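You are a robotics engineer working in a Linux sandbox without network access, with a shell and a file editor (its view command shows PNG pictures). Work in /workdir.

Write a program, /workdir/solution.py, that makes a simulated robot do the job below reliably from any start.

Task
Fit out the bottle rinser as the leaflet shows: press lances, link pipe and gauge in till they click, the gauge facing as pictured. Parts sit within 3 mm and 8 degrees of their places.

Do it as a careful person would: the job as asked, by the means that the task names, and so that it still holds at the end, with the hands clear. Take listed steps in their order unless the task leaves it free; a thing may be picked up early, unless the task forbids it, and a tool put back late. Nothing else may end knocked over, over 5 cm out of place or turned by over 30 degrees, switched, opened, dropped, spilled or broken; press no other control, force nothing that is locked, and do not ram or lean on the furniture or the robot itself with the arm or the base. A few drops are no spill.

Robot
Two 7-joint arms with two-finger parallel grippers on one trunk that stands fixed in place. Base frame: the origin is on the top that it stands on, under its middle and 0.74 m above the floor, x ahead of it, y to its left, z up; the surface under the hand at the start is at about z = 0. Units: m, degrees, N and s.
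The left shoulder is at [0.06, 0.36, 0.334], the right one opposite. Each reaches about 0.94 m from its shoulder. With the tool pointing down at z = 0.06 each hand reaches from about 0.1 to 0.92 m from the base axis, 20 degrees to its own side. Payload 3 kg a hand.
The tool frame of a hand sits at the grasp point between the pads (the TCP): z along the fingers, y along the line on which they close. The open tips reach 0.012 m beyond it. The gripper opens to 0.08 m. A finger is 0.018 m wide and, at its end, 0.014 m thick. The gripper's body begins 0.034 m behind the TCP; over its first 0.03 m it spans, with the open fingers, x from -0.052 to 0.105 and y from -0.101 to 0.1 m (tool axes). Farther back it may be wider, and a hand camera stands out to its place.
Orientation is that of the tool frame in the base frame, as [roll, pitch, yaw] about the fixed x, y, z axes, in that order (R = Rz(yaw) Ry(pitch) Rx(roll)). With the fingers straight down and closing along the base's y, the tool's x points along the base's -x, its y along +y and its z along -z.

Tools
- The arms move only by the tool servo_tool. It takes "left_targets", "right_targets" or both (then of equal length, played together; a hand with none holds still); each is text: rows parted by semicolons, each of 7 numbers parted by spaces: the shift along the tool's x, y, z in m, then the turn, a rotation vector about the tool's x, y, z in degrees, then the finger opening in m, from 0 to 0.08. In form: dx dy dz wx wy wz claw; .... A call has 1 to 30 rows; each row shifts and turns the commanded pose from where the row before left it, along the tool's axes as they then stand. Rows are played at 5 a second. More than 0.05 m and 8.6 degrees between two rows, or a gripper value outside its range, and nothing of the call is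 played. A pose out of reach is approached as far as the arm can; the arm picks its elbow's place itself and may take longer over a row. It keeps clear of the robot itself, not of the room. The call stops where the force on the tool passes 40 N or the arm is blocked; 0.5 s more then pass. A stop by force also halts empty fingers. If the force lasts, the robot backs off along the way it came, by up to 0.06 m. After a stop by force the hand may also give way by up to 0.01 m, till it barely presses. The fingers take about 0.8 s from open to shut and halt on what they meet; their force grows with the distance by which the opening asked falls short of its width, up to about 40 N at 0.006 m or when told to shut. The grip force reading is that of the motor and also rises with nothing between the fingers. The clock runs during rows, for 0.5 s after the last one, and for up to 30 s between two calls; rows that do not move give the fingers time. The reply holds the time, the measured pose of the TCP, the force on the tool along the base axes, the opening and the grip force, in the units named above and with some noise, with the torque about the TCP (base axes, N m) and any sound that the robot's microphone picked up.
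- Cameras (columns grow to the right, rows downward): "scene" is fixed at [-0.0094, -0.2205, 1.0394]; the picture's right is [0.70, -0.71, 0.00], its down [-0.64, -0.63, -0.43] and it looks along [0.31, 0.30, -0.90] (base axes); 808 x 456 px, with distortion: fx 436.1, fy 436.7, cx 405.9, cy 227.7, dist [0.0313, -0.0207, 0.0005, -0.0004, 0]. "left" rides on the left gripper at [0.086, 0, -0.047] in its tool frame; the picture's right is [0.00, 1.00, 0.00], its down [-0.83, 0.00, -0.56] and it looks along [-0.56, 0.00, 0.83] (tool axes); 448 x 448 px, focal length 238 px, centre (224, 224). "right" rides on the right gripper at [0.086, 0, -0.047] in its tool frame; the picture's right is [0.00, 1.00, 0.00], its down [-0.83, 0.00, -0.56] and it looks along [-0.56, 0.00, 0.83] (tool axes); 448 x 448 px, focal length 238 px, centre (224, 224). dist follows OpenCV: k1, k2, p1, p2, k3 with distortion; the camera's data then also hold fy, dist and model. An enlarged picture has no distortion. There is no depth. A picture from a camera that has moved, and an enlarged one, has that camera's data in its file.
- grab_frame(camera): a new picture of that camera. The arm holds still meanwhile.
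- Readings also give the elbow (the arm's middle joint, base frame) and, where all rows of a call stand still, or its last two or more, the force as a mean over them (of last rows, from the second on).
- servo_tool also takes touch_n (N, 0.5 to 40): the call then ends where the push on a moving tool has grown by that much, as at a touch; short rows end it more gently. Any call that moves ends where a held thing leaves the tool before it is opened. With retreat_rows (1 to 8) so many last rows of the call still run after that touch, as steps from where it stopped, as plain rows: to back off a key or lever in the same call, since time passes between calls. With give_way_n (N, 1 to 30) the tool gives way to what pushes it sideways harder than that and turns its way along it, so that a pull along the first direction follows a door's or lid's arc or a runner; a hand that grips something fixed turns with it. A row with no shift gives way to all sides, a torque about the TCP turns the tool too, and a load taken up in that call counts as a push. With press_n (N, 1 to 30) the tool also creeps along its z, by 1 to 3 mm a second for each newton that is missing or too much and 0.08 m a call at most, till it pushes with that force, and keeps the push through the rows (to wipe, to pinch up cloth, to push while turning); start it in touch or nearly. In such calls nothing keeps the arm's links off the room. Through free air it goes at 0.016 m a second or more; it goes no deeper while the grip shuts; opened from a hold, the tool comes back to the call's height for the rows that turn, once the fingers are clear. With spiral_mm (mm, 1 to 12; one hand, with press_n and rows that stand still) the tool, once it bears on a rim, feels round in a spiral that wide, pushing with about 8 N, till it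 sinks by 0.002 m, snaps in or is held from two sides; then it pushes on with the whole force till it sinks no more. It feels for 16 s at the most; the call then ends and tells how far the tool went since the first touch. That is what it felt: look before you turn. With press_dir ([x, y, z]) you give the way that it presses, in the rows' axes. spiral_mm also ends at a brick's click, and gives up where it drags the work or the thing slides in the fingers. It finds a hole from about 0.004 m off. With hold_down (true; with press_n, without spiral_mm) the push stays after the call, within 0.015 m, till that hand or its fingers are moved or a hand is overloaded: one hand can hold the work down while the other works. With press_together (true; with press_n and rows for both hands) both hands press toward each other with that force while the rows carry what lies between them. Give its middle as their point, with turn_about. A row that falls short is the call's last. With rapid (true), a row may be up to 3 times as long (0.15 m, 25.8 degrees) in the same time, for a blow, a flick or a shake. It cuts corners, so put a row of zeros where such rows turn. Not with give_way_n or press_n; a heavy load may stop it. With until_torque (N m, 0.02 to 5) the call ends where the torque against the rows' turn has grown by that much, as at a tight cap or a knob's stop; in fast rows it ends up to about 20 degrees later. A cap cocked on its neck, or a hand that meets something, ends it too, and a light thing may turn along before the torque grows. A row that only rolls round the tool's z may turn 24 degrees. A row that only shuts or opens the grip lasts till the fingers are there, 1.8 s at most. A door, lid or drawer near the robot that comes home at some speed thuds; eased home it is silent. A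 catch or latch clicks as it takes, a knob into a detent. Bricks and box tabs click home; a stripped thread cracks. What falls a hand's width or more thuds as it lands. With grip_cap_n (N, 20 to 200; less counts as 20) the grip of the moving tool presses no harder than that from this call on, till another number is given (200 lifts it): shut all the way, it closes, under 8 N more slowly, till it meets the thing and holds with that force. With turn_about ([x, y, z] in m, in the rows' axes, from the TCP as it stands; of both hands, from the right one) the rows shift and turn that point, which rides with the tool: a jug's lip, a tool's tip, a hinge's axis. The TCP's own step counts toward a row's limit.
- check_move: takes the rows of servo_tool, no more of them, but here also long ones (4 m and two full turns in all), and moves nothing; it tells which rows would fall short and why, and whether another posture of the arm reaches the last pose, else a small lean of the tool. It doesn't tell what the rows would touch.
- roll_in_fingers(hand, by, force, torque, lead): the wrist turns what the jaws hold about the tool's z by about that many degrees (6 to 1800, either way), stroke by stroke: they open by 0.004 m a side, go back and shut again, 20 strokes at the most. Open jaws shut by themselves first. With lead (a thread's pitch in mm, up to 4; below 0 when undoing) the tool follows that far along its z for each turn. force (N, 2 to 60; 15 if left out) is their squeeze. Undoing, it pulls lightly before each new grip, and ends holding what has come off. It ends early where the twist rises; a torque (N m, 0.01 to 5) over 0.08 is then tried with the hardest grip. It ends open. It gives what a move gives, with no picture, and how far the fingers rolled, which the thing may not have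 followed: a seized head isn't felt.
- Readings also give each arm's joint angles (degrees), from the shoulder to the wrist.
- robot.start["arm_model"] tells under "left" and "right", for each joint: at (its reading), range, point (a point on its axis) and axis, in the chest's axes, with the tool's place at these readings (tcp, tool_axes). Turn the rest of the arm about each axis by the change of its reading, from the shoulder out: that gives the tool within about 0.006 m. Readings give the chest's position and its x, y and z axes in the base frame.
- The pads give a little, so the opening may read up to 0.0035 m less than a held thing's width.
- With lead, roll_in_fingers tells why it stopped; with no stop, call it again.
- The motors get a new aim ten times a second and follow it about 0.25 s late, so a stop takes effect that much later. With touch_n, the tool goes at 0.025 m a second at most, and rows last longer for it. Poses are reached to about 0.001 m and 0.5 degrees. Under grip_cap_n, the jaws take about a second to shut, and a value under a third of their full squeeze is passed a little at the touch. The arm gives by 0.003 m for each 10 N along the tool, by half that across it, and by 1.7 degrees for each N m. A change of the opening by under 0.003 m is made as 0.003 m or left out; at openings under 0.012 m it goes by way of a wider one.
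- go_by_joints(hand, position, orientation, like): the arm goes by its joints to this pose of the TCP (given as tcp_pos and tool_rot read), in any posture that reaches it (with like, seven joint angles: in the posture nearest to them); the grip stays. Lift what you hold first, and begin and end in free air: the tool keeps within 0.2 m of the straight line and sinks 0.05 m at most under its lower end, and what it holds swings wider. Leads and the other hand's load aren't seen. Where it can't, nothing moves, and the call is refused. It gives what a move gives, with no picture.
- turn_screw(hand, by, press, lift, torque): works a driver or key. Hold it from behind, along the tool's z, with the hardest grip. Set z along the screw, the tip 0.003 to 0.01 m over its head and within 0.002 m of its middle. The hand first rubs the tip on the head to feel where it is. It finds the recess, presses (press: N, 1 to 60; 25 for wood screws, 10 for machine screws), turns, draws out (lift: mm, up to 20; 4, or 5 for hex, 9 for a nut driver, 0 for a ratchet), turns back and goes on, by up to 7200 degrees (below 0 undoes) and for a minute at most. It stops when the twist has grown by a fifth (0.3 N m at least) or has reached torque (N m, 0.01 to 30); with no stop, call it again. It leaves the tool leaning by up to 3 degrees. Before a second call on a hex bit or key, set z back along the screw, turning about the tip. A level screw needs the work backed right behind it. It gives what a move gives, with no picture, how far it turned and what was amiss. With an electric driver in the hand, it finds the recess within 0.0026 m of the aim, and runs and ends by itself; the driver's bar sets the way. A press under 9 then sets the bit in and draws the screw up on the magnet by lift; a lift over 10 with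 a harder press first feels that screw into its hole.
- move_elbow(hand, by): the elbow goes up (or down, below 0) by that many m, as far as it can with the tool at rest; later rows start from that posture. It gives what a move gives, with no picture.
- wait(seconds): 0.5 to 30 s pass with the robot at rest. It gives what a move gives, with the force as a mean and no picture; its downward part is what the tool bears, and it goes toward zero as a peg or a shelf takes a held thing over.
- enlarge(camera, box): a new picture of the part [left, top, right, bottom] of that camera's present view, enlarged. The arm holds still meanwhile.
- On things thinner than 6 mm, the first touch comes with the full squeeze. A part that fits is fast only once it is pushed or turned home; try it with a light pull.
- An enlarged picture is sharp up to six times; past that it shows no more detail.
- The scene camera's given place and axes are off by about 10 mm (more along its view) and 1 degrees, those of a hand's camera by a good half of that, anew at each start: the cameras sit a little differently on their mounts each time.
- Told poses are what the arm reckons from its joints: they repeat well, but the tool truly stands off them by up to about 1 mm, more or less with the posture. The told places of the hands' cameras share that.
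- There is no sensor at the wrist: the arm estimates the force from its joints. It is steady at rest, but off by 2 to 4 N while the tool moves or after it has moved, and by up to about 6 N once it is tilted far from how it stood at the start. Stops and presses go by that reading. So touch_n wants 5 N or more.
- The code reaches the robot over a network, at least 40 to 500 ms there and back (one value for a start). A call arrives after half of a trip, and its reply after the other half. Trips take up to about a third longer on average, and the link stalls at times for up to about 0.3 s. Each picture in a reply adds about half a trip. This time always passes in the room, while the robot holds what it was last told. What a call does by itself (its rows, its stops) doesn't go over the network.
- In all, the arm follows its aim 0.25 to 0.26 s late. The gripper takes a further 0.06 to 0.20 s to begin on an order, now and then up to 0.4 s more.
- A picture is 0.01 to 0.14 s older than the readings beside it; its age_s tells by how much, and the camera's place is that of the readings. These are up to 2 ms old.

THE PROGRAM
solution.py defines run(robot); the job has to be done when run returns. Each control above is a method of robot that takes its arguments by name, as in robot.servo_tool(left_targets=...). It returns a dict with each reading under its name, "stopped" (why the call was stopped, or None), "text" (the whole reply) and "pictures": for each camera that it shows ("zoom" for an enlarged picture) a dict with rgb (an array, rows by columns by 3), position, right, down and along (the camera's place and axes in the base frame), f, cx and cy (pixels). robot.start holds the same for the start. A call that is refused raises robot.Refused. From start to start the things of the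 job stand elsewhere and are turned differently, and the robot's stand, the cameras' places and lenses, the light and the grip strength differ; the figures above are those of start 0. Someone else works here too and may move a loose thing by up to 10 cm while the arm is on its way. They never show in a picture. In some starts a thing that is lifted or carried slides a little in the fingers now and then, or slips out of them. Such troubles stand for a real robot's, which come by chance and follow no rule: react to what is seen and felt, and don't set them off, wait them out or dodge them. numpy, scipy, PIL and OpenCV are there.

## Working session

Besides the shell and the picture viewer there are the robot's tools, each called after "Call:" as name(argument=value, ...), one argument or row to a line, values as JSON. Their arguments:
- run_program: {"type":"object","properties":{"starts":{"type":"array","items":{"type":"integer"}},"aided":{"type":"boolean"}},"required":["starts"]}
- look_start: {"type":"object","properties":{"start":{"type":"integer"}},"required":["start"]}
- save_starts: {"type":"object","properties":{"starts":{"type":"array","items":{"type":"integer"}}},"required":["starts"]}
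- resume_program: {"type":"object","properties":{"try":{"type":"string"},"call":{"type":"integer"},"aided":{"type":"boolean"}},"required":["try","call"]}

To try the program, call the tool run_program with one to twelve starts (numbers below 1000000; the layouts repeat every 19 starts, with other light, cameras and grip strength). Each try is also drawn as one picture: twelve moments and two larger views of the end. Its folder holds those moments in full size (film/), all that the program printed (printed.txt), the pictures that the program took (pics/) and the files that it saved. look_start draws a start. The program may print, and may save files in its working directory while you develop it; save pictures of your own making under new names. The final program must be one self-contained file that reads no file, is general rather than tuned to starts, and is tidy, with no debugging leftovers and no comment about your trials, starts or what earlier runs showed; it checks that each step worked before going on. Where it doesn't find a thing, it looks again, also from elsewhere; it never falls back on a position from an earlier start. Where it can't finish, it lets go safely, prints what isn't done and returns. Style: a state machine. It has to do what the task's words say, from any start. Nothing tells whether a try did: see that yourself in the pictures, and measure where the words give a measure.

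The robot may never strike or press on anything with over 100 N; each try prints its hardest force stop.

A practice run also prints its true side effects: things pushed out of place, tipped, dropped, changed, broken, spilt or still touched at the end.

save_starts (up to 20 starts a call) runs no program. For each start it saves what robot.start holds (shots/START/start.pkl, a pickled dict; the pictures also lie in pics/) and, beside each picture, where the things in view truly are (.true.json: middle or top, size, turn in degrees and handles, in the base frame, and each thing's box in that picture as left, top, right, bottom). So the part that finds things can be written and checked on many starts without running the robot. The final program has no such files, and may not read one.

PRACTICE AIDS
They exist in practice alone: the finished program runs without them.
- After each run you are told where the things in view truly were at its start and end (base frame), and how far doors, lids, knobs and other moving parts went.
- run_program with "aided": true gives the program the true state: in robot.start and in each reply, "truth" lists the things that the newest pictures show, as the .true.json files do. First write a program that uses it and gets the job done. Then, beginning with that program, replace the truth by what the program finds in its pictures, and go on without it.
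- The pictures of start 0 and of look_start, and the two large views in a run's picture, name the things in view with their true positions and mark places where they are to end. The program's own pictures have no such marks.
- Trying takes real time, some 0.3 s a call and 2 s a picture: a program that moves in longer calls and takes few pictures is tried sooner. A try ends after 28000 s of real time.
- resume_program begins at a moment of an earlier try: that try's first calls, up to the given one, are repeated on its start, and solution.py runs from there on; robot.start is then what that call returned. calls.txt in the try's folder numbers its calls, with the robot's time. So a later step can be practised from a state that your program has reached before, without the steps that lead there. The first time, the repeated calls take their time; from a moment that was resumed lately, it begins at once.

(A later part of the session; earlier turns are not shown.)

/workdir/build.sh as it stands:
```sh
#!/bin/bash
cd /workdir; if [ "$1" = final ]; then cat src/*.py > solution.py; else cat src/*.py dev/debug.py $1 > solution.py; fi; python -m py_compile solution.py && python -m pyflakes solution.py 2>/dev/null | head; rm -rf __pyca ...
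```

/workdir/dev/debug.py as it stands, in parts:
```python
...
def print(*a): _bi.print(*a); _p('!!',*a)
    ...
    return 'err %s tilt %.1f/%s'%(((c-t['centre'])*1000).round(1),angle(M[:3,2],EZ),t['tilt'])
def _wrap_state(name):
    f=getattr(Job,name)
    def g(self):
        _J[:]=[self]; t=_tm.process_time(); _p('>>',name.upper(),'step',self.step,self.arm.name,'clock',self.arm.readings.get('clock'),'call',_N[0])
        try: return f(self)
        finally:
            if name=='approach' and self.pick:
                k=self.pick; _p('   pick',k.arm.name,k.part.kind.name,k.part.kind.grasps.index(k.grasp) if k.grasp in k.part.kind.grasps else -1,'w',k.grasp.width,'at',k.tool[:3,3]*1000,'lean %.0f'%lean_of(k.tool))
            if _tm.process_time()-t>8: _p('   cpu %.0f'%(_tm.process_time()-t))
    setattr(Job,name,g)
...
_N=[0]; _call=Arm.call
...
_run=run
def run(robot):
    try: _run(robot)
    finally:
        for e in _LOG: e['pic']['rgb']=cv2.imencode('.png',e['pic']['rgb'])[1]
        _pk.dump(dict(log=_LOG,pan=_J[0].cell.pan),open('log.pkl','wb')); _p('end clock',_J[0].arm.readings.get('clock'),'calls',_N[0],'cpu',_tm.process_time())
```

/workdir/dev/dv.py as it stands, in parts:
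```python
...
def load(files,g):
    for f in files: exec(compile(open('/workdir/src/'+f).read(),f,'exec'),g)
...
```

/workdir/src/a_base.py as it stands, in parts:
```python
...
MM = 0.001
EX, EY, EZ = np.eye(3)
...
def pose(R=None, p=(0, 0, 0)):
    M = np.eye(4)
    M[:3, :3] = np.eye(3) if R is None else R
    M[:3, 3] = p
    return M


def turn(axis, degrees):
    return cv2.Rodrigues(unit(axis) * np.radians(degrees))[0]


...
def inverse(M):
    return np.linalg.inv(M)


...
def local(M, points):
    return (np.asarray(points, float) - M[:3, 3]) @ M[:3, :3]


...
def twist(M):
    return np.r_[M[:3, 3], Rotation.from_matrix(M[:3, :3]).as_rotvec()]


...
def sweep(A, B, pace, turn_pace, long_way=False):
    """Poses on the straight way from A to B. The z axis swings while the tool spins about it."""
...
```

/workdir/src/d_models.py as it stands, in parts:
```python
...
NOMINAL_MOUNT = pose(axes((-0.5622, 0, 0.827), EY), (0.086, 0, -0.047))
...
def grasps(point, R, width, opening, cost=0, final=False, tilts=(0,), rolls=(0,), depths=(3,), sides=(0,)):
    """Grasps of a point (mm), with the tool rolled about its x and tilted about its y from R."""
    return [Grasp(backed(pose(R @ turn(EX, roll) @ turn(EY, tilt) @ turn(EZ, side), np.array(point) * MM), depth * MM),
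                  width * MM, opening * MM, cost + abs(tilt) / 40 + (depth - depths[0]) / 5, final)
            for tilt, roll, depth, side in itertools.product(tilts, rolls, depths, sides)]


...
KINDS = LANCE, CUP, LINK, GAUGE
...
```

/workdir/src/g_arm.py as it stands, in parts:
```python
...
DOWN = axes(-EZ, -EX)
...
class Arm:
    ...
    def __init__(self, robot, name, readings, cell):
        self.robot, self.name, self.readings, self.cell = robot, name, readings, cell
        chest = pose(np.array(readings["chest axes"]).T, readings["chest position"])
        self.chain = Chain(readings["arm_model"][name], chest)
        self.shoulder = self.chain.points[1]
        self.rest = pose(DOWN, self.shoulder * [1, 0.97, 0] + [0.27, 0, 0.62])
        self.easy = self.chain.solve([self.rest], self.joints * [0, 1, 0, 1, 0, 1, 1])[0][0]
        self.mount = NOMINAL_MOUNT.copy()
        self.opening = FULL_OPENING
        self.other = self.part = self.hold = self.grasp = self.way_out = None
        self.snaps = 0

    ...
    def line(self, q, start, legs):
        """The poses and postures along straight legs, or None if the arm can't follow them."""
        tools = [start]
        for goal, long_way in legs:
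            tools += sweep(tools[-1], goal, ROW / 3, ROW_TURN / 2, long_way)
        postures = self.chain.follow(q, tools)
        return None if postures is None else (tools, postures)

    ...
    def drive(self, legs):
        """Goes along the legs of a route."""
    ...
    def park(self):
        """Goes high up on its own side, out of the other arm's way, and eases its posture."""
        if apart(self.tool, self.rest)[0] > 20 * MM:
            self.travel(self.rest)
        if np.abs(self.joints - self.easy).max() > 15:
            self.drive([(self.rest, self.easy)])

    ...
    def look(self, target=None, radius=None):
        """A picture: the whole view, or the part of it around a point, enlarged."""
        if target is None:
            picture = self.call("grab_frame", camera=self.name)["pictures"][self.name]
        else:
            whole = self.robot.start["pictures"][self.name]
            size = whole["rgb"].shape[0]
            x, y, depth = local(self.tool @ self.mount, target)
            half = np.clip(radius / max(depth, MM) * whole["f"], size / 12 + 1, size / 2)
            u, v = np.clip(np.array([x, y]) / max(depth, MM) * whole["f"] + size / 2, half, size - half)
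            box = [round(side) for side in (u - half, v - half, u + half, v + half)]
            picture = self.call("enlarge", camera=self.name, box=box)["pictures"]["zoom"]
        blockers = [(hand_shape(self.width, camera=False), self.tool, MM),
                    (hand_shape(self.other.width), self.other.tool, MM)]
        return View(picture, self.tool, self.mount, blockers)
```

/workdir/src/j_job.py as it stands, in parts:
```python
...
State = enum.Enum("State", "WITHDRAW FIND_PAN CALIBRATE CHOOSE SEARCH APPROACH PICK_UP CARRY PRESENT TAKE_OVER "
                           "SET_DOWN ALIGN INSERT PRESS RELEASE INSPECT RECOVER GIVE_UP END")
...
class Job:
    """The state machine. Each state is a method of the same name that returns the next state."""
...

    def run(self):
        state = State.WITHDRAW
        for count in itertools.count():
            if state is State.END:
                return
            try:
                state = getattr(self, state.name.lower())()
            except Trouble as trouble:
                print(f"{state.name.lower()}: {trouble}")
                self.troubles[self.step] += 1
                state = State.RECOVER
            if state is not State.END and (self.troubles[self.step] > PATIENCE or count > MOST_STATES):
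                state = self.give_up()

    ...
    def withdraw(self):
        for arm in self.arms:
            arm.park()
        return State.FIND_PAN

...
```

```bash
cd /workdir && cat dev/p1.py dev/p5.py dev/sm.py dev/tr.sh dev/vw.py dev/top.py; ls runs; ls runs/010_start7; python dev/sm.py 010
```

```text
from lay import *
L={}
for f in('lay0.pkl','lay1.pkl'): L.update(pickle.load(open(f,'rb')))
for s in range(19):
    if s in L: continue
    T=layout(s); la=[t['centre'] for t in T if t['name']=='spray lance']; pan=pose(p=[max(c[0] for c in la)-0.050,min(c[1] for c in la)-0.175,0.054]); P=[]
    for t in T:
        if t['name'] not in NAME: continue
        k=NAME[t['name']]
        R=turn(EZ,t['yaw'])@turn(EX,t['tilt']) if k is not GAUGE else turn(EZ,t['yaw']+180)@turn(EX,-90)
        P.append((t['name'],pose(R,np.array(t['centre'])-R@k.shape.middle)))
    L[s]=(pan,P)
class Fake:
    class Refused(Exception): pass
def setup(s):
    st=pickle.load(open(f'/workdir/shots/{s}/start.pkl','rb')); rb=Fake(); rb.start=st
    cell=Cell(); R=dict(st); arms=[Arm(rb,h,R,cell) for h in HANDS]; arms[0].other,arms[1].other=arms[1],arms[0]
    cell.pan=L[s][0]; cell.board=cell.pan@BOARD_UNDER_PAN; cell.surveyed=True
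    cell.loose=[Part(NAME[n],M) for n,M in L[s][1]]
    for a in arms: put(a,a.easy)
    return cell,arms,Planner(cell,arms)
def put(a,q):
    T=a.chain.forward(q[None])[0][0]; R=a.readings
    R[a.name+'_joint angles']=q; R[a.name+'_tcp_pos']=T[:3,3]; R[a.name+'_tool_rot']=Rotation.from_matrix(T[:3,:3]).as_euler('xyz',degrees=True)
def gname(k,g):
    return '%s#%d%s w%d p%s'%(k.name,k.grasps.index(g),'F' if g.final else '',g.width*1000,(g.tool[:3,3]*1000).round().astype(int).tolist())
if __name__=='__main__':
  for s in sorted(L)[int(sys.argv[1])::2]:
    cell,arms,P=setup(s); print('== start',s)
    for step,(k,_) in enumerate(STEPS):
        t=time.time(); pk=next(P.picks(step),None); dt=time.time()-t
        if pk is None: print(step,'NO PICK',k.name,'%.1fs'%dt); part=[p for p in cell.loose if p.kind is k][0]
        else:
            part=pk.part; gap=way_gap(pk.grasp,pk.tool,P.obstacles(part),LIFT); cell.loose.remove(part)
            hold=inverse(pk.grasp.tool); pl=next(P.placings(pk.arm,step,pk.grasp,hold),None); txt=''
            if pl: txt='direct %.1f lean %d'%(pl[0],lean_of(pl[1]))
            else:
                tk=next(P.takings(pk.arm,k,pk.grasp,hold,P.finishing(step)),None)
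                if tk:
                    m=next(P.meetings(pk.arm,tk[1]@tk[0].tool),None)
                    txt='handover '+gname(k,tk[0])+' fin %.1f'%P.finishing(step)(pk.arm.other,tk[0])+(' meet %s lean %d/%d'%(m[:3,3].round(2),lean_of(m),lean_of(m@tk[1]@tk[0].tool)) if m is not None else ' NO MEET')
                else: txt='DETOUR'
            if step>=6 or not pl or gap<0.005 or pl[0]>2: print(step,pk.arm.name,gname(k,pk.grasp),'lean %d gap %.1f'%(lean_of(pk.tool),gap*1000),txt,'%.1fs %.1fs'%(dt,time.time()-t))
        if part in cell.loose: cell.loose.remove(part)
        cell.done.add(step)
from p1 import *
for s in sorted(L)[int(sys.argv[1])::2]:
    cell,arms,P=setup(s); cell.done=set(range(6)); cell.loose=[p for p in cell.loose if p.kind in(LINK,GAUGE)]
    for step in(6,7):
        k=STEPS[step][0]; t=time.time(); pk=next(P.picks(step),None); dt=time.time()-t
        if pk is None: print(s,'NO PICK',k.name,'%.1fs'%dt)
        else:
            gap=way_gap(pk.grasp,pk.tool,P.obstacles(pk.part),LIFT); hold=inverse(pk.grasp.tool)
            tk=next(P.takings(pk.arm,k,pk.grasp,hold,P.finishing(step)),None)
            print(s,pk.arm.name,gname(k,pk.grasp),'lean %d gap %.1f'%(lean_of(pk.tool),gap*1000),'direct' if pk.grasp.final else 'fin %.1f'%P.finishing(step)(pk.arm.other,tk[0]) if tk else 'DETOUR','%.1fs'%dt)
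        cell.loose=[p for p in cell.loose if p.kind is not k]; cell.done.add(step)
import sys,glob,re
for r in sorted(glob.glob(f'/workdir/runs/{sys.argv[1]}*'),key=lambda r:int(r.split('start')[-1])):
    try: T=open(r+'/trace.txt').read().splitlines()
    except Exception: continue
    st='';out=[];mins={};press=[]
    for l in T:
        if l.startswith('>>'): st=l.split()[1]+l.split()[3]
        if l.startswith('>> SET_DOWN') or l.startswith('>> SEARCH') and 'step 0' not in l: out.append(' '.join(l.split()[1:5]))
        if l.startswith('!!'): out.append(st+' '+l[3:110]+' @'+call)
        m=re.search(r'call (\d+)',l)
        if m: call=m[1]
        if 'spiral_mm' in l: out.append(st+' spiral')
        if 'snap' in l or 'click' in l: press.append(st[-1]+':'+(re.search(r"_n': (\d+)",l) or [0,'?'])[1]+'x'*(l.count('snap')-1))
        if 'thud' in l: out.append(st+' thud')
        m=re.match(r'\s+(refit|locate_in_hand|locate_sockets) (\D+) v\[[\d, ]+\] ([\d.]+)',l)
        if m: k=st.rstrip('0123456789None')[:4].lower()+'/'+m[2][:2]; mins[k]=min(mins.get(k,9),float(m[3]))
    print(r.split('/')[-1],T[-1][:32],'| snaps',' '.join(press),'| low',' '.join(f'{k}={v:.2f}' for k,v in mins.items() if v<0.72))
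    for o in out:
        if 'fitted out' not in o: print('     ',o)
#!/bin/bash
# tr.sh run from_call to_call
r=$(ls -d /workdir/runs/*$1 | tail -1); awk -v a=$2 -v b=$3 '/^>>/{c=$NF} c>=a&&c<=b' $r/trace.txt | grep -v "^left_\|^right_\|^      clock\|^>> CHOOSE" | sed 's/the force on the tool changed.*/TOUCH/; s/; the commanded pose.*//; s/stopped in row/row/; s/ (\(left\|right\) hand)//; s/^ *//; s/  */ /g; s/clock [0-9.]* //; s/press_dir[^]]*]//' | cut -c1-170
from dv import *
load(sorted(f for f in os.listdir('/workdir/src')),globals())
SH={k.name:k.shape for k in KINDS+(PAN,)}; SH['sockets']=SOCKETS
def getlog(run):
    r=sorted(glob.glob(f'/workdir/runs/*{run}'))[-1]; return pickle.load(open(r+'/log.pkl','rb'))
def view(e):
    p=dict(e['pic']); p['rgb']=cv2.imdecode(p['rgb'],1)
    return View(p,e['tool'],e['mount'],[(hand_shape(e['w'],False),e['tool'],MM),(hand_shape(e['ow']),e['other'],MM)])
if __name__=='__main__':
    D=getlog(sys.argv[1]); ims=[]
    for n in sys.argv[2:]:
        raw=n.endswith('r'); e=D['log'][int(n.rstrip('r'))]
        ims.append(draw(view(e),[] if raw else [(SH[f[1]],f[2]) for f in e['fits']],label=n+' '+' '.join('%s %.2f'%(f[1],f[3]) for f in e['fits']),gain=1.1))
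    sheet(ims,min(3,len(ims)))
from p1 import *
COL={'red':(0,0,255),'blue':(255,80,0),'brass':(0,180,220),'white':(255,255,255),'black':(90,90,90),'dial':(200,200,255),'steel':(170,170,170),'teal':(90,90,0),'dark':(50,50,50)}
def top(items,c,span=0.12,n=440,ax=(1,0,2),label=''):
    im=np.zeros((n,n,3),np.uint8); P=[];C=[]
    for it in items:
        s,M=it[:2]; P.append(place(M,s.points)); C+=[it[2] if len(it)>2 else COL.get(k,(0,160,0)) for k in s.colours]
    P=np.vstack(P)-c
    for k in np.argsort(P[:,ax[2]]):
        u,v=-P[k,ax[0]]/span*n/2+n/2,-P[k,ax[1]]/span*n/2+n/2
        if 0<=u<n and 0<=v<n: cv2.circle(im,(int(u),int(v)),2,C[k],-1)
    cv2.putText(im,label,(4,14),0,0.45,(0,255,255),1); return im
if __name__=='__main__':
    ims=[]
    for s,k in((8,LINK),(1,LINK),(7,LINK),(7,GAUGE),(9,LINK),(4,GAUGE)):
        cell,arms,P=setup(s); part=[p for p in cell.loose if p.kind is k][0]
        ims.append(top([(BOARD,cell.board)]+[o for o in P.obstacles() if o[0].radius<0.3 and o[0] is not UNSURVEYED],part.middle,label=f'{s} {k.name}'))
    sheet(ims,3)
002_start3
003_start6
004_start6
005_start6
006_start6
007_start0
007_start15
008_start1
008_start11
008_start14
008_start18
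008_start2
008_start3
008_start4
008_start5
008_start7
008_start8
008_start9
009_start6
010_start0
010_start1
010_start10
010_start11
010_start15
010_start2
010_start4
010_start7
calls.txt
film
film.png
log.pkl
pics
printed.txt
solution.py
trace.txt
010_start0 end clock 468.5 calls 238 cpu 94 | snaps 0:22 1:22 2:22 | low cali/so=0.42
      TAKE_OVER6 take_over: the left arm has no clear way @206
      RECOVER6 recover: the left arm has no clear way @208
      RECOVER6 recover: the left arm has no clear way @211
      RECOVER6 recover: the left arm has no clear way @214
      RECOVER6 recover: the left arm has no clear way @217
      RECOVER6 recover: the left arm has no clear way @220
      RECOVER6 recover: the left arm has no clear way @223
      RECOVER6 recover: the left arm has no clear way @226
      RECOVER6 recover: the left arm has no clear way @229
      RECOVER6 recover: the left arm has no clear way @232
      RECOVER6 recover: the left arm has no clear way @235
      GIVE_UP6 Not fitted: 1 x link pipe, 1 x gauge @238
010_start1 end clock 582.8 calls 302 cpu 11 | snaps 0:22 1:30 2:22 6:22 7:30 | low take/ga=0.71 rele/ga=0.65
      PICK_UP5 pick_up: the left arm fell short of its goal @190
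      SET_DOWN step 5 left
010_start2 end clock 422.3 calls 212 cpu 10 | snaps 0:22 1:22 2:30 | low 
      SET_DOWN step 4 left
      APPROACH4 approach: the left arm has no clear way @172
      RECOVER4 recover: the left arm has no clear way @172
      RECOVER4 recover: the left arm has no clear way @176
      RECOVER4 recover: the left arm has no clear way @180
      RECOVER4 recover: the left arm has no clear way @184
      RECOVER4 recover: the left arm has no clear way @188
      RECOVER4 recover: the left arm has no clear way @192
      RECOVER4 recover: the left arm has no clear way @196
      RECOVER4 recover: the left arm has no clear way @200
      RECOVER4 recover: the left arm has no clear way @204
      RECOVER4 recover: the left arm has no clear way @208
      GIVE_UP4 Not fitted: 2 x neck cup, 1 x link pipe, 1 x gauge @212
010_start4 end clock 582.8 calls 297 cpu 11 | snaps 0:30 1:30 2:22 6:30 7:22 | low 
      PICK_UP5 pick_up: the left hand missed the neck cup @186
      SET_DOWN step 5 left
010_start7 end clock 940.7 calls 476 cpu 18 | snaps 0:22 1:30 2:22 6:22 | low 
      CARRY1 carry: the right arm stopped in row 14 (right hand): the held thing left the tool; the commanded pose is no @90
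      SEARCH step 1 right
      SET_DOWN step 5 right
      INSERT6 spiral
      RELEASE6 the link pipe isn't in its place @275
      PICK_UP7 pick_up: the right hand missed the gauge @290
      PICK_UP7 pick_up: the right hand missed the gauge @306
      PICK_UP7 pick_up: the right hand missed the gauge @325
      PICK_UP7 pick_up: the right hand missed the gauge @344
      PICK_UP7 pick_up: the right hand missed the gauge @361
      PICK_UP7 pick_up: the right hand missed the gauge @381
      PICK_UP7 pick_up: the right hand missed the gauge @398
      PICK_UP7 pick_up: the right hand missed the gauge @417
      PICK_UP7 pick_up: the right hand missed the gauge @437
      PICK_UP7 pick_up: the right hand missed the gauge @458
      PICK_UP7 pick_up: the right hand missed the gauge @476
      GIVE_UP7 Not fitted: 1 x gauge @476
010_start10 end clock 538.4 calls 307 cpu 12 | snaps 0:22 1:22 2:22 6:22 | low 
      PICK_UP0 pick_up: the right arm stopped in row 4 (right hand): the held thing left the tool; the commanded pose is n @66
      PICK_UP2 pick_up: the right arm stopped in row 4 (right hand): the held thing left the tool; the commanded pose is n @134
      SEARCH step 2 right
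      APPROACH7 approach: no hand gets at the gauge @267
      SEARCH step 7 right
      SEARCH7 search: the right arm has no clear way @271
      SEARCH step 7 right
      SEARCH7 search: the right arm has no clear way @275
      SEARCH step 7 right
      SEARCH7 search: the right arm has no clear way @279
      SEARCH step 7 right
      SEARCH7 search: the right arm has no clear way @283
      SEARCH step 7 right
      SEARCH7 search: the right arm has no clear way @287
      SEARCH step 7 right
      SEARCH7 search: the right arm has no clear way @291
      SEARCH step 7 right
      SEARCH7 search: the right arm has no clear way @295
      SEARCH step 7 right
      SEARCH7 search: the right arm has no clear way @299
      SEARCH step 7 right
      SEARCH7 search: the right arm has no clear way @303
      SEARCH step 7 right
      SEARCH7 search: the right arm has no clear way @307
      GIVE_UP7 Not fitted: 1 x gauge @307
010_start11 end clock 571.9 calls 289 cpu 10 | snaps 0:30 1:22 2:30 6:22 7:22 | low alig/li=0.71
      PICK_UP4 pick_up: the left hand missed the neck cup @160
      INSERT6 spiral
010_start15 end clock 833.0 calls 441 cpu 17 | snaps 0:22 1:22 2:30 6:22 7:? | low alig/so=0.70 alig/li=0.70 pick/ga=0.22
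      PICK_UP3 pick_up: the right arm stopped in row 4 (right hand): the held thing left the tool; the commanded pose is n @133
      SEARCH step 3 right
      INSERT6 spiral
      PRESS7 press: the gauge doesn't click @297
      SET_DOWN step 7 left
      PICK_UP7 pick_up: the gauge isn't where it was @315
      SEARCH step 7 right
      SEARCH7 search: the right arm has no clear way @320
      SEARCH step 7 right
      SEARCH7 search: the right arm has no clear way @334
      SEARCH step 7 right
      SEARCH7 search: the right arm has no clear way @347
      SEARCH step 7 right
      SEARCH7 search: the right arm has no clear way @361
      SEARCH step 7 right
      SEARCH7 search: the right arm has no clear way @375
      SEARCH step 7 right
      SEARCH7 search: the right arm has no clear way @389
      SEARCH step 7 right
      SEARCH7 search: the right arm has no clear way @403
      SEARCH step 7 right
      SEARCH7 search: the right arm has no clear way @417
      SEARCH step 7 right
      SEARCH7 search: the right arm has no clear way @431
      GIVE_UP7 Not fitted: 1 x gauge @441
```

View /workdir/runs/010_start7/film.png

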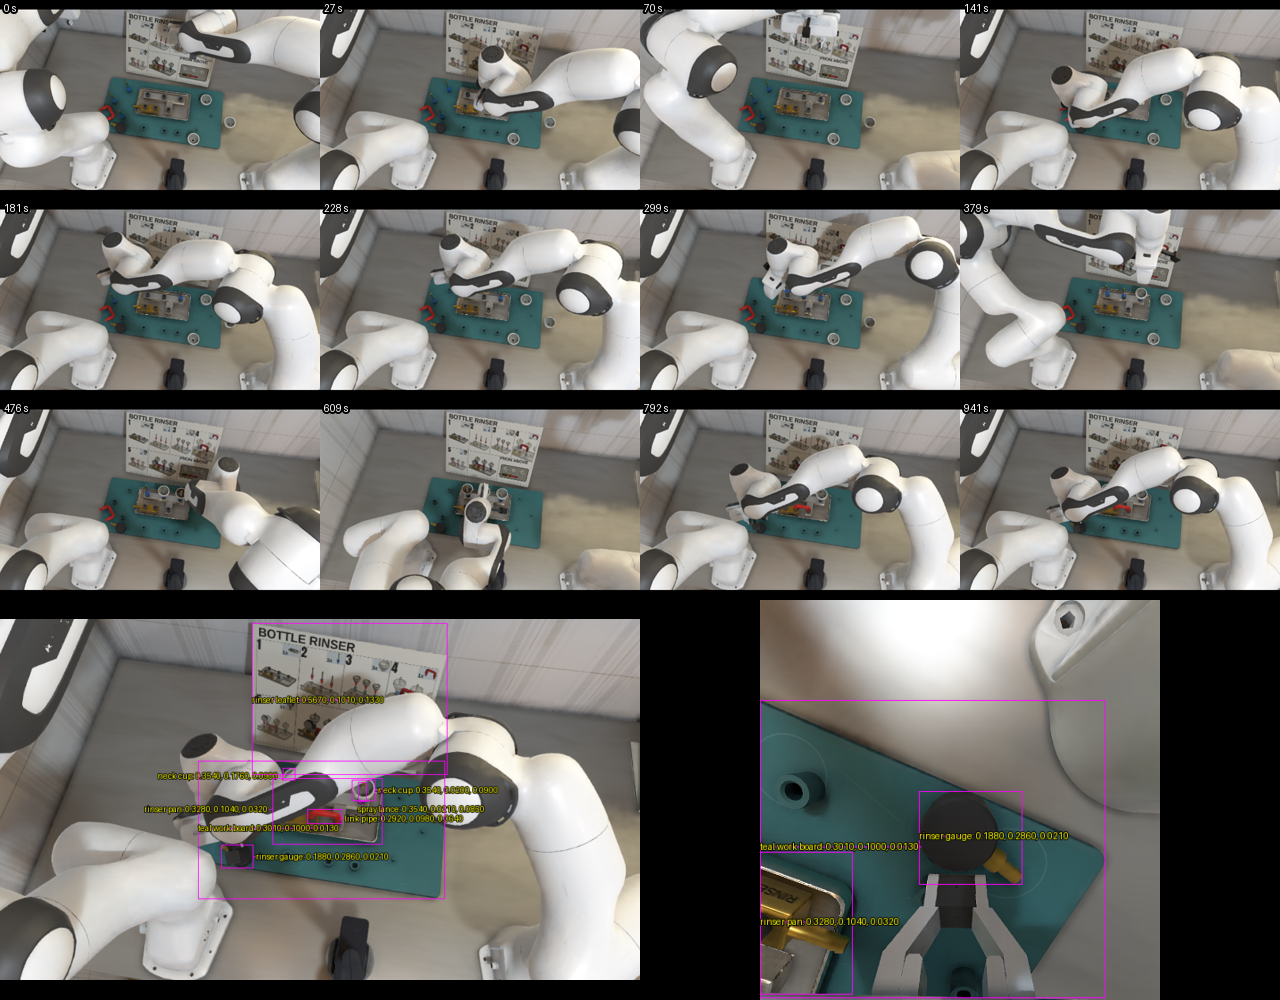

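```bash
cd /workdir && dev/tr.sh 010_start0 180 212; echo; dev/tr.sh 010_start2 145 176; tail -5 runs/010_start0/calls.txt | cut -c1-300
```

```text
>> INSERT step 5 left call 180
call 181 left {'touch_n': 7} tcp [357.3 77.9 108.4] F [-1.8 0.1 2.5] w 48.2 row 20: TOUCH
>> RELEASE step 5 left call 181
refit neck cup v[65] 0.91 moved [-0.48 0.09 0.41] [-0.04 0.08 0. ] err [-0.1 -0.2 0.4] tilt 0.1/0
>> APPROACH step 6 left call 184
pick left link pipe 607 w 0.017 at [164.53 -14.32 26.53] lean 4
>> PICK_UP step 6 left call 186
refit link pipe v[66] 0.83 moved [-1.12 0.06 1.05] [ 0.39 0.1 -0.41] err [1.3 0.8 1.3] tilt 125.5/125
call 191 left {'touch_n': 8} tcp [163.3 -14.3 28.2] F [-2.3 0.9 0.9] w 26.3 
call 194 left {'grip_cap_n': 200} tcp [163.3 -14.1 27.2] F [-2.3 0.9 1.6] w 15.7 
>> CARRY step 6 left call 195
locate_in_hand link pipe v[67] 0.81 moved [-0. -0.06 -0.07] [-0.16 -0.36 -0.23] err [1.2 0.2 1. ] tilt 125.1/125
>> PRESENT step 6 left call 196
>> TAKE_OVER step 6 left call 199
locate_in_hand link pipe v[68] 0.75 moved [ 0.07 -0.02 -0.03] [ 0.12 -0.11 0.11] err [-1.1 1.4 -0.3] tilt 71.9/72
refit link pipe v[69] 0.80 moved [ 0.28 -0.16 -0.17] [0.23 0.49 0.75] err [-0.7 1.2 -0.5] tilt 72.1/72
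call 205 right {'touch_n': 8} tcp [ 370.3 -155.4 208.1] F [-0.2 -0.8 1.6] w 23.8 
call 206 right {'grip_cap_n': 200} tcp [ 370.4 -155.5 208. ] F [-0.1 -0.8 1.6] w 12.6 
!! take_over: the left arm has no clear way
>> RECOVER step 6 right call 208
!! recover: the left arm has no clear way
>> RECOVER step 6 right call 211
!! recover: the left arm has no clear way

>> APPROACH step 4 right call 147
pick left neck cup 0 w 0.05 at [ 240.27 -255.03 48.84] lean 0
cpu 9
>> PICK_UP step 4 left call 157
refit neck cup v[54] 0.95 moved [-0.14 0.9 -0.6 ] [ 0.14 0.08 -0. ] err [0.2 0.8 0.2] tilt 0.2/0
call 162 left {'touch_n': 8} tcp [ 239.9 -254.6 48.4] F [-0.1 1.6 2. ] w 65.9 
call 166 left {'grip_cap_n': 20} tcp [ 240.5 -255. 47.8] F [-0.6 1.5 1.2] w 49.6 
>> CARRY step 4 left call 167
locate_in_hand neck cup v[55] 0.86 moved [-0.09 -0.04 0.25] [-0.02 0.18 -0.01] err [0. 1. 0.6] tilt 0.2/0
>> PRESENT step 4 left call 168
>> SET_DOWN step 4 left call 168
call 170 left {'touch_n': 6} tcp [252.4 120.5 48.5] F [0.1 0.9 0.5] w 49.1 row 7: TOUCH
>> APPROACH step 4 left call 172
pick left neck cup 0 w 0.05 at [ 240.16 -254.17 48.24] lean 0
!! approach: the left arm has no clear way
>> RECOVER step 4 right call 172
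!! recover: the left arm has no clear way
>> RECOVER step 4 right call 176
!! recover: the left arm has no clear way
234 463.0 s servo_tool
235 464.1 s servo_tool
236 466.0 s servo_tool
237 467.2 s servo_tool
238 468.5 s servo_tool
```

```bash
cd /workdir && cat dev/dv.py dev/lay.py && python - <<'E'
import re
s=open('dev/debug.py').read()
s=s.replace("""        _J[:]=[self]; t=_tm.process_time();""","""        _J[:]=[self]; _snap(self,name); t=_tm.process_time();""")
s=s.replace("""def _wrap_state(name):""","""import io as _io
_SN=[]
def _ids():
    d={id(k):('kind',i) for i,k in enumerate(KINDS)}
    d.update({id(g):('grasp',i,j) for i,k in enumerate(KINDS) for j,g in enumerate(k.grasps)})
    d.update({id(v):('global',n) for n,v in globals().items() if isinstance(v,type) and v.__module__==Job.__module__})
    return d
_ID={}
def _snap(job,name):
    _ID or _ID.update(_ids()); b=_io.BytesIO(); R=job.arm.readings; keep={k:R.pop(k) for k in('pictures','text') if k in R}
    class P(_pk.Pickler):
        def persistent_id(self,o): return ('robot',) if o is job.arm.robot else ('none',) if isinstance(o,View) else _ID.get(id(o))
    P(b).dump(job); R.update(keep); _SN.append((_N[0],name,b.getvalue()))
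def _unsnap(b,robot):
    class U(_pk.Unpickler):
        def persistent_load(self,p): return robot if p[0]=='robot' else None if p[0]=='none' else KINDS[p[1]] if p[0]=='kind' else KINDS[p[1]].grasps[p[2]] if p[0]=='grasp' else globals()[p[1]]
    return U(_io.BytesIO(b)).load()
def _wrap_state(name):""")
s=s.replace("""    try: _run(robot)
    finally:""","""    try:
        if '_RESUME' in globals():
            r,c,st=_RESUME; _N[0]=c
            job=_unsnap(next(b for n,name,b in _pk.load(open(f'/workdir/runs/{r}/snaps.pkl','rb')) if n==c and name==st),robot)
            fresh=Job.__new__(Job)
            if '_patch' in globals(): _patch(job)
            job.run(State[st.upper()])
        else: _run(robot)
    finally:
        _pk.dump(_SN,open('snaps.pkl','wb'))""")
open('dev/debug.py','w').write(s)
s=open('src/j_job.py').read()
s=s.replace("""    def run(self):
        state = State.WITHDRAW
        for""","""    def run(self, state=State.WITHDRAW):
        for""")
open('src/j_job.py','w').write(s)
s=open('src/g_arm.py').read()
s=s.replace("""        self.mount = NOMINAL_MOUNT.copy()
""","""        self.mount = NOMINAL_MOUNT.copy()
        self.focal, self.frame_size = readings["pictures"][name]["f"], len(readings["pictures"][name]["rgb"])
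""")
s=s.replace("""            whole = self.robot.start["pictures"][self.name]
            size = whole["rgb"].shape[0]
            x, y, depth = local(self.tool @ self.mount, target)
            half = np.clip(radius / max(depth, MM) * whole["f"], size / 12 + 1, size / 2)
            u, v = np.clip(np.array([x, y]) / max(depth, MM) * whole["f"] + size / 2, half, size - half)
""","""            x, y, depth = local(self.tool @ self.mount, target)
            size, scale = self.frame_size, self.focal / max(depth, MM)
            half = np.clip(radius * scale, size / 12 + 1, size / 2)
            u, v = np.clip(np.array([x, y]) * scale + size / 2, half, size - half)
""")
open('src/g_arm.py','w').write(s)
E
cat > solution.py <<'E'
import pickle
def run(robot):
    r=dict(robot.start); r.pop('pictures',None)
    pickle.dump(r,open('r.pkl','wb'))
    print({k:v for k,v in r.items() if 'joint' in k or 'tcp' in k or 'rot' in k})
    print(robot.check_move(right_targets="0 0 0.04 0 0 0 0.02")['text'])
    print(robot.check_move(right_targets="0 0 0.01 0 0 0 0.02; 0 0 0.01 0 0 0 0.02;0 0 0.01 0 0 0 0.02; 0 0 0.01 0 0 0 0.02"))
    print(robot.check_move(right_targets="0 0 -0.04 0 0 0 0.02"))
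    print(robot.check_move(left_targets="0 0 0.1 0 0 0 0.02; 0 0.5 0 0 0 0 0.02; 0.8 0 0 0 0 0 0.02"))
E
dev/tr.sh 010_start7 276 292
```

```text
import sys,pickle,glob,os,time,json
import numpy as np,cv2
np.set_printoptions(precision=4,suppress=True,linewidth=180)
def load(files,g):
    for f in files: exec(compile(open('/workdir/src/'+f).read(),f,'exec'),g)
def told(p):
    R=np.c_[p['right'],p['down'],p['along']]; u,_,v=np.linalg.svd(R); M=np.eye(4);M[:3,:3]=u@v;M[:3,3]=p['position']; return M
def draw(view,items,k=1,gain=1.3,label='',others=(),step=0.0015):
    im=cv2.resize(np.clip(view.image[:,:,::-1]*gain,0,255).astype(np.uint8),None,fx=k,fy=k,interpolation=cv2.INTER_CUBIC)
    for shape,M in items:
        _,px,_,col=view.edges_of(shape,M,step,others)
        for u,c in zip(px,col):
            cv2.circle(im,(int(((u[0]+.5)*k-.5)*8),int(((u[1]+.5)*k-.5)*8)),5,(0,255,0) if c else (255,0,255),-1,cv2.LINE_AA,shift=3)
    cv2.putText(im,label,(4,14),0,0.45,(0,255,255),1)
    return im
def sheet(ims,c,fn='/workdir/pics/a.png'):
    ims=list(ims)
    h=max(i.shape[0] for i in ims);w=max(i.shape[1] for i in ims)
    ims=[np.pad(i,((0,h-i.shape[0]),(0,w-i.shape[1]),(0,0))) for i in ims]
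    while len(ims)%c: ims.append(ims[0]*0)
    cv2.imwrite(fn,np.vstack([np.hstack(ims[k:k+c]) for k in range(0,len(ims),c)]))
def refine(G,fn,par,groups,iters=4,reach=0.0012,free=None,others=()):
    """groups: list of [views, pose]; fits the shape's numbers and the poses."""
    from scipy.spatial import cKDTree
    place,small,pose,fit=G['place'],G['small'],G['pose'],G['fit']
    par=dict(par); names=free or list(par)
    def resid(shape,M,v,tg,tn):
        _,px,ac,_=v.edges_of(shape,M,0.0005,others)
        _,i=cKDTree(np.c_[px,ac*8]).query(np.c_[tg,tn*8]); return np.sum((tg-px[i])*ac[i],1)
    for it in range(iters):
        shape=fn(**par); var=[fn(**{**par,n:par[n]+0.2}) for n in names]
        Js=[];rs=[];ws=[]
        for gi,g in enumerate(groups):
            for v in g[0]:
                M=g[1]; sc=v.f/v.project(place(M,shape.middle))[1]
                _,px,ac,col=v.edges_of(shape,M,0.001,others)
                f,c=v.nearest_edges(px,ac,col,max(2,reach*sc)); tg=px+f[:,None]*ac
                r=resid(shape,M,v,tg,ac); J=np.zeros((len(r),len(names)+6*len(groups)))
                for k,s in enumerate(var): J[:,k]=np.clip(-(resid(s,M,v,tg,ac)-r)/0.2,-sc*.0012,sc*.0012)
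                for k in range(6):
                    d=np.zeros(6); d[k]=0.0001 if k<3 else 0.002
                    J[:,len(names)+6*gi+k]=np.clip(-(resid(shape,M@small(d),v,tg,ac)-r)/0.1,-sc*.003,sc*.003)
                Js.append(J);rs.append(r);ws.append(c*np.clip(1-(r/max(2,reach*sc))**2,0,1)**2)
        J,r,w=np.vstack(Js),np.concatenate(rs),np.concatenate(ws); x=np.zeros(J.shape[1])
        for _ in range(8):
            ww=w/(1+((r-J@x)/0.6)**2); x=np.linalg.solve(J.T@(J*ww[:,None])+np.eye(len(x))*3,J.T@(ww*r))
        for k,n in enumerate(names): par[n]+=x[k]
        for gi,g in enumerate(groups):
            d=x[len(names)+6*gi:][:6]*[.001,.001,.001,.02,.02,.02]; g[1]=g[1]@small(d)
        print(it,'mad px %.2f'%np.median(np.abs(r[w>0.3])),{k:round(float(v),2) for k,v in par.items()})
    return par
from dv import *
load(sorted(f for f in os.listdir('/workdir/src')),globals())
NAME={'neck cup':CUP,'link pipe':LINK,'rinser gauge':GAUGE,'spray lance':LANCE}
def layout(s):
    """true poses of start s from the saved truth (tilt sign by the collected pictures where there are any)"""
    T={}
    for f in glob.glob(f'/workdir/shots/{s}/pics/*.true.json'):
        for t in json.load(open(f))['things']: T[(t['name'],tuple(t['centre']))]=t
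    return list(T.values())
>> APPROACH step 7 left call 278
pick right gauge 393 w 0.048 at [187.76 275.03 28.86] lean 20
>> PICK_UP step 7 right call 281
refit gauge v[78] 0.86 moved [-0.18 -0.58 1.33] [ 0.02 0.42 -0.06] err [ 0.6 0.5 -0.2] tilt 89.6/90
call 286 right {'touch_n': 8} tcp [200.6 280.3 69.3] F [0.6 0.9 1.3] w 56.7 
call 290 right {'grip_cap_n': 200} tcp [200.6 280.3 69.4] F [0.6 1. 1.3] w 0.0 
!! pick_up: the right hand missed the gauge
>> RECOVER step 7 right call 290
```

Call:
resume_program(
  try="010_start7",
  call=286,
  aided=true,
)

```text
start 7: the program ran to its end; ended at 636 s after 4 calls; force stops 0; side effects: none; picture: runs/011_start7/film.png
truly, at the start (base frame, m): neck cup middle [0.371, -0.095, 0.03], turned -159.0 degrees; neck cup middle [0.281, -0.21, 0.02], turned 173.0 degrees; neck cup middle [0.178, -0.057, 0.03], turned 83.0 degrees; spray lance middle [0.376, 0.275, 0.059], turned -90.0 degrees; spray lance middle [0.306, 0.33, 0.059], turned -90.0 degrees; spray lance middle [0.236, 0.275, 0.059], turned -90.0 degrees; link pipe middle [0.247, 0.351, 0.019], turned 40.0 degrees; rinser gauge middle [0.188, 0.286, 0.021], turned -17.0 degrees; rinser leaflet middle [0.567, 0.101, 0.133], turned -94.0 degrees; rinser pan middle [0.331, 0.105, 0.032], turned -90.0 degrees; teal work board middle [0.301, 0.1, 0.013], turned -90.0 degrees
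truly, at the end (base frame, m): neck cup middle [0.354, 0.176, 0.09], turned -110.0 degrees; neck cup middle [0.354, 0.02, 0.09], turned -114.0 degrees; spray lance middle [0.354, 0.099, 0.085], turned -90.0 degrees; spray lance middle [0.354, 0.021, 0.085], turned -162.0 degrees; link pipe middle [0.292, 0.098, 0.064], turned -90.0 degrees; rinser gauge middle [0.188, 0.286, 0.021], turned -17.0 degrees; teal work board middle [0.301, 0.1, 0.013], turned -90.0 degrees; rinser pan middle [0.328, 0.104, 0.032], turned -90.0 degrees; rinser leaflet middle [0.567, 0.101, 0.133], turned -94.0 degrees
l work board', 'centre': [0.301, 0.1, 0.013], 'size': [0.56, 0.28, 0.025], 'yaw': -90.0, 'tilt': 0, 'foot_top_z': [0.0, 0.025]}, {'name': 'rinser pan', 'centre': [0.328, 0.104, 0.032], 'size': [0.261, 0.135, 0.044], 'yaw': -90.0, 'tilt': 0, 'foot_top_z': [0.01, 0.054]}, {'name': 'rinser leaflet', 'centre': [0.567, 0.101, 0.133], 'size': [0.42, 0.193, 0.265], 'yaw': -94.0, 'tilt': 0, 'foot_top_z': [0.0, 0.265]}], 'pictures': {}}
{'stopped': None, 'text': 'left hand would fall short: row 3 (row 3: the arm is stretched; short by 0.041 m and 0.0 degrees; no clear posture reaches the last pose from here; it does with the tool turned by [0.0, 30.0, 0.0] degrees about the base axes)', 'left hand would fall short': 'row 3 (row 3: the arm is stretched; short by 0.041 m and 0.0 degrees; no clear posture reaches the last pose from here; it does with the tool turned by [0.0, 30.0, 0.0] degrees about the base axes)', 'truth': [{'name': 'neck cup', 'centre': [0.354, 0.176, 0.09], 'size': [0.05, 0.05, 0.04], 'yaw': -110.0, 'tilt': 0, 'foot_top_z': [0.07, 0.11]}, {'name': 'neck cup', 'centre': [0.354, 0.02, 0.09], 'size': [0.05, 0.05, 0.04], 'yaw': -114.0, 'tilt': 0, 'foot_top_z': [0.07, 0.11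]}, {'name': 'neck cup', 'centre': [0.354, 0.099, 0.09], 'size': [0.05, 0.05, 0.04], 'yaw': -18.0, 'tilt': 0, 'foot_top_z': [0.07, 0.11]}, {'name': 'spray lance', 'centre': [0.354, 0.099, 0.085], 'size': [0.018, 0.018, 0.098], 'yaw': -90.0, 'tilt': 0, 'foot_top_z': [0.036, 0.134]}, {'name': 'spray lance', 'centre': [0.353, 0.177, 0.085], 'size': [0.018, 0.018, 0.098], 'yaw': -117.0, 'tilt': 0, 'foot_top_z': [0.036, 0.134]}, {'name': 'spray lance', 'centre': [0.354, 0.021, 0.085], 'size': [0.018, 0.018, 0.098], 'yaw': -162.0, 'tilt': 0, 'foot_top_z': [0.036, 0.134]}, {'name': 'link pipe', 'centre': [0.292, 0.098, 0.064], 'size': [0.078, 0.017, 0.056], 'yaw': -90.0, 'tilt': 0, 'foot_top_z': [0.036, 0.092]}, {'name': 'rinser gauge', 'centre': [0.188, 0.286, 0.021], 'size': [0.048, 0.022, 0.076], 'yaw': -17.0, 'tilt': 90, 'foot_top_z': [0.01, 0.032]}, {'name': 'teal work board', 'centre': [0.301, 0.1, 0.013], 'size': [0.56, 0.28, 0.025], 'yaw': -90.0, 'tilt': 0, 'foot_top_z': [0.0, 0.025]}, {'name': 'rinser pan', 'centre': [0.328, 0.104, 0.032], 'size': [0.261, 0.135, 0.044], 'yaw': -90.0, 'tilt': 0, 'foot_top_z': [0.01, 0.054]}, {'name': 'rinser leaflet', 'centre': [0.567, 0.101, 0.133], 'size': [0.42, 0.193, 0.265], 'yaw': -94.0, 'tilt': 0, 'foot_top_z': [0.0, 0.265]}], 'pictures': {}}
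```

```bash
cd /workdir && cut -c1-620 runs/011_start7/printed.txt | sed "s/'truth'.*//"; python - <<'E'
import pickle
r=pickle.load(open('/workdir/runs/011_start7/r.pkl','rb')); print(r['text'][:600]); print(pickle.load(open('/workdir/shots/7/start.pkl','rb'))['arm_model']['left'])
E
```

```text
{'left_tcp_pos': [0.3315, 0.3483, 0.6204], 'left_tool_rot': [179.9, 0.0, 179.9], 'left_joint angles': [5.2, -42.4, -1.3, 113.1, -1.0, 109.2, 3.8], 'right_tcp_pos': [0.2004, 0.2802, 0.069], 'right_tool_rot': [-179.6, -20.2, -157.2], 'right_joint angles': [42.3, 54.7, 39.7, 88.5, -19.0, 60.5, 60.9], "right joints allow a turn about the tool's z of": [0.0, 0.0]}
right hand would fall short: row 1 (row 1: the arm would meet the robot's body; short by 0.04 m and 0.0 degrees; no clear posture reaches the last pose from here; it does with the tool turned by [5.0, 14.0, -4.0] degrees about the base axes)
{'stopped': None, 'text': "right hand would fall short: row 1, 2, 3, 4 (row 1: the arm would meet the robot's body; short by 0.01 m and 0.0 degrees; no clear posture reaches the last pose from here; it does with the tool turned by [5.0, 14.0, -4.0] degrees about the base axes)", 'right hand would fall short': "row 1, 2, 3, 4 (row 1: the arm would meet the robot's body; short by 0.01 m and 0.0 degrees; no clear posture reaches the last pose from here; it does with the tool turned by [5.0, 14.0, -4.0] degrees about the base axes)", 
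{'stopped': None, 'text': 'every row is in reach', 'every row is in reach': '', 
{'stopped': None, 'text': 'left hand would fall short: row 3 (row 3: the arm is stretched; short by 0.041 m and 0.0 degrees; no clear posture reaches the last pose from here; it does with the tool turned by [0.0, 30.0, 0.0] degrees about the base axes)', 'left hand would fall short': 'row 3 (row 3: the arm is stretched; short by 0.041 m and 0.0 degrees; no clear posture reaches the last pose from here; it does with the tool turned by [0.0, 30.0, 0.0] degrees about the base axes)', 
clock: 635.1
left_tcp_pos: [0.3315, 0.3483, 0.6204]
left_tool_rot: [179.9, 0.0, 179.9]
left_wrist_force: [2.1, 0.0, -0.1]
left_wrist_torque: [-0.06, 0.31, 0.05]
left_gripper_width: 0.0237
left_grasp_force: 0.0
left_joint angles: [5.2, -42.4, -1.3, 113.1, -1.0, 109.2, 3.8]
left_elbow: [-0.091, 0.3761, 0.6231]
right_tcp_pos: [0.2004, 0.2802, 0.069]
right_tool_rot: [-179.6, -20.2, -157.2]
right_wrist_force: [0.6, 0.9, 1.3]
right_wrist_torque: [0.13, 0.02, -0.15]
right_gripper_width: 0.0567
right_grasp_force: 0.1
right_joint angles: [42.3, 54.7, 39.7, 88.5, -19.0, 60.5, 60.9]
right_elbow: [0.242, 
{'at': [-21.02, -20.51, -0.5, 135.74, -0.23, 64.74, -21.39], 'range': [[-164.0, 164.0], [-99.0, 99.0], [-164.0, 164.0], [6.0, 174.0], [-164.0, 164.0], [-33.0, 179.0], [-209.0, 119.0]], 'point': [[0.06, 0.36, 0.0], [0.06, 0.36, 0.0], [-0.0434, 0.3203, 0.296], [0.0285, 0.3487, 0.3249], [0.3845, 0.4885, 0.2359], [0.3845, 0.4885, 0.2359], [0.4665, 0.5207, 0.1289]], 'axis': [[0.0, 0.0, -1.0], [-0.3587, 0.9335, 0.0], [0.3271, 0.1257, -0.9366], [-0.3663, 0.9305, -0.003], [-0.8422, -0.3301, 0.4262], [-0.3647, 0.9311, 0.0006], [-0.0002, -0.0007, 1.0]], 'slides': [False, False, False, False, False, False, False], 'tcp': [0.4665, 0.5208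, 0.0289], 'tool_axes': [[-1.0, 0.0001, -0.0002], [0.0001, 1.0, 0.0007], [0.0002, 0.0007, -1.0]]}
```

```bash
cd /workdir && cat > dev/q1.py <<'E'

def run(robot):
    import pickle,re
    job=Job(robot); job.withdraw(); rng=np.random.default_rng(1); out=[]
    def rows(path,start):
        st=[twist(inverse(A)@B) for A,B in zip([start]+path,path)]
        return "; ".join(" ".join(f"{v:.5f}" for v in (*s[:3],*np.degrees(s[3:]),0.04)) for s in st)
    for arm in job.arms:
        arm.drive([(pose(DOWN,(0.4,0.1*np.sign(arm.shoulder[1]),0.3)),False)])
        for k in range(260):
            col=(arm if k%2 else arm.other).shoulder*[1,1,0]; s=np.sign(col[1])
            a=np.radians(rng.uniform(-10,100)); way=np.array([np.cos(a),-s*np.sin(a),0]); z=rng.uniform(0.02,0.12)
            lean=rng.uniform(0,45); R=turn([*rng.normal(size=2),0],lean)@turn(EZ,rng.uniform(-150,150))@DOWN
            far=pose(R,col+0.36*way+z*EZ); near=pose(R,col+0.06*way+z*EZ)
            path=sweep(arm.tool,far,0.1,30)
            w=arm.line(arm.joints,arm.tool,[(far,False)])
            if w is None: continue
            n=len(path)
            t=robot.check_move(**{arm.name+'_targets':rows(path+[near],arm.tool)})['text']
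            out.append(dict(arm=arm.name,own=k%2,far=far,near=near,q=w[1][-1],n=n,text=t,other=arm.other.joints))
        arm.park()
    pickle.dump(out,open('q.pkl','wb'))
E
cat src/*.py dev/q1.py > solution.py
```

```text
(no output)
```

Call:
run_program(
  starts=[6],
  aided=true,
)

```text
start 6: the program ran to its end; ended at 105 s after 313 calls; force stops 0; side effects: none; picture: runs/012_start6/film.png
truly, at the start (base frame, m): neck cup middle [0.486, -0.16, 0.03], turned 1.0 degrees; neck cup middle [0.345, -0.278, 0.03], turned -42.0 degrees; neck cup middle [0.241, -0.183, 0.03], turned 26.0 degrees; spray lance middle [0.426, 0.175, 0.059], turned -90.0 degrees; spray lance middle [0.356, 0.23, 0.059], turned -90.0 degrees; spray lance middle [0.286, 0.175, 0.059], turned -90.0 degrees; link pipe middle [0.246, 0.171, 0.019], turned 98.0 degrees; rinser gauge middle [0.276, 0.017, 0.021], turned 120.0 degrees; rinser leaflet middle [0.621, 0.0, 0.133], turned -90.0 degrees; rinser pan middle [0.381, 0.006, 0.032], turned -90.0 degrees; teal work board middle [0.351, 0.0, 0.013], turned -90.0 degrees
truly, at the end (base frame, m): neck cup middle [0.486, -0.16, 0.03], turned 1.0 degrees; neck cup middle [0.345, -0.278, 0.03], turned -42.0 degrees; neck cup middle [0.241, -0.183, 0.03], turned 26.0 degrees; spray lance middle [0.426, 0.175, 0.059], turned -90.0 degrees; spray lance middle [0.356, 0.23, 0.059], turned -90.0 degrees; spray lance middle [0.286, 0.175, 0.059], turned -90.0 degrees; link pipe middle [0.246, 0.171, 0.019], turned 98.0 degrees; rinser gauge middle [0.276, 0.017, 0.021], turned 120.0 degrees
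```

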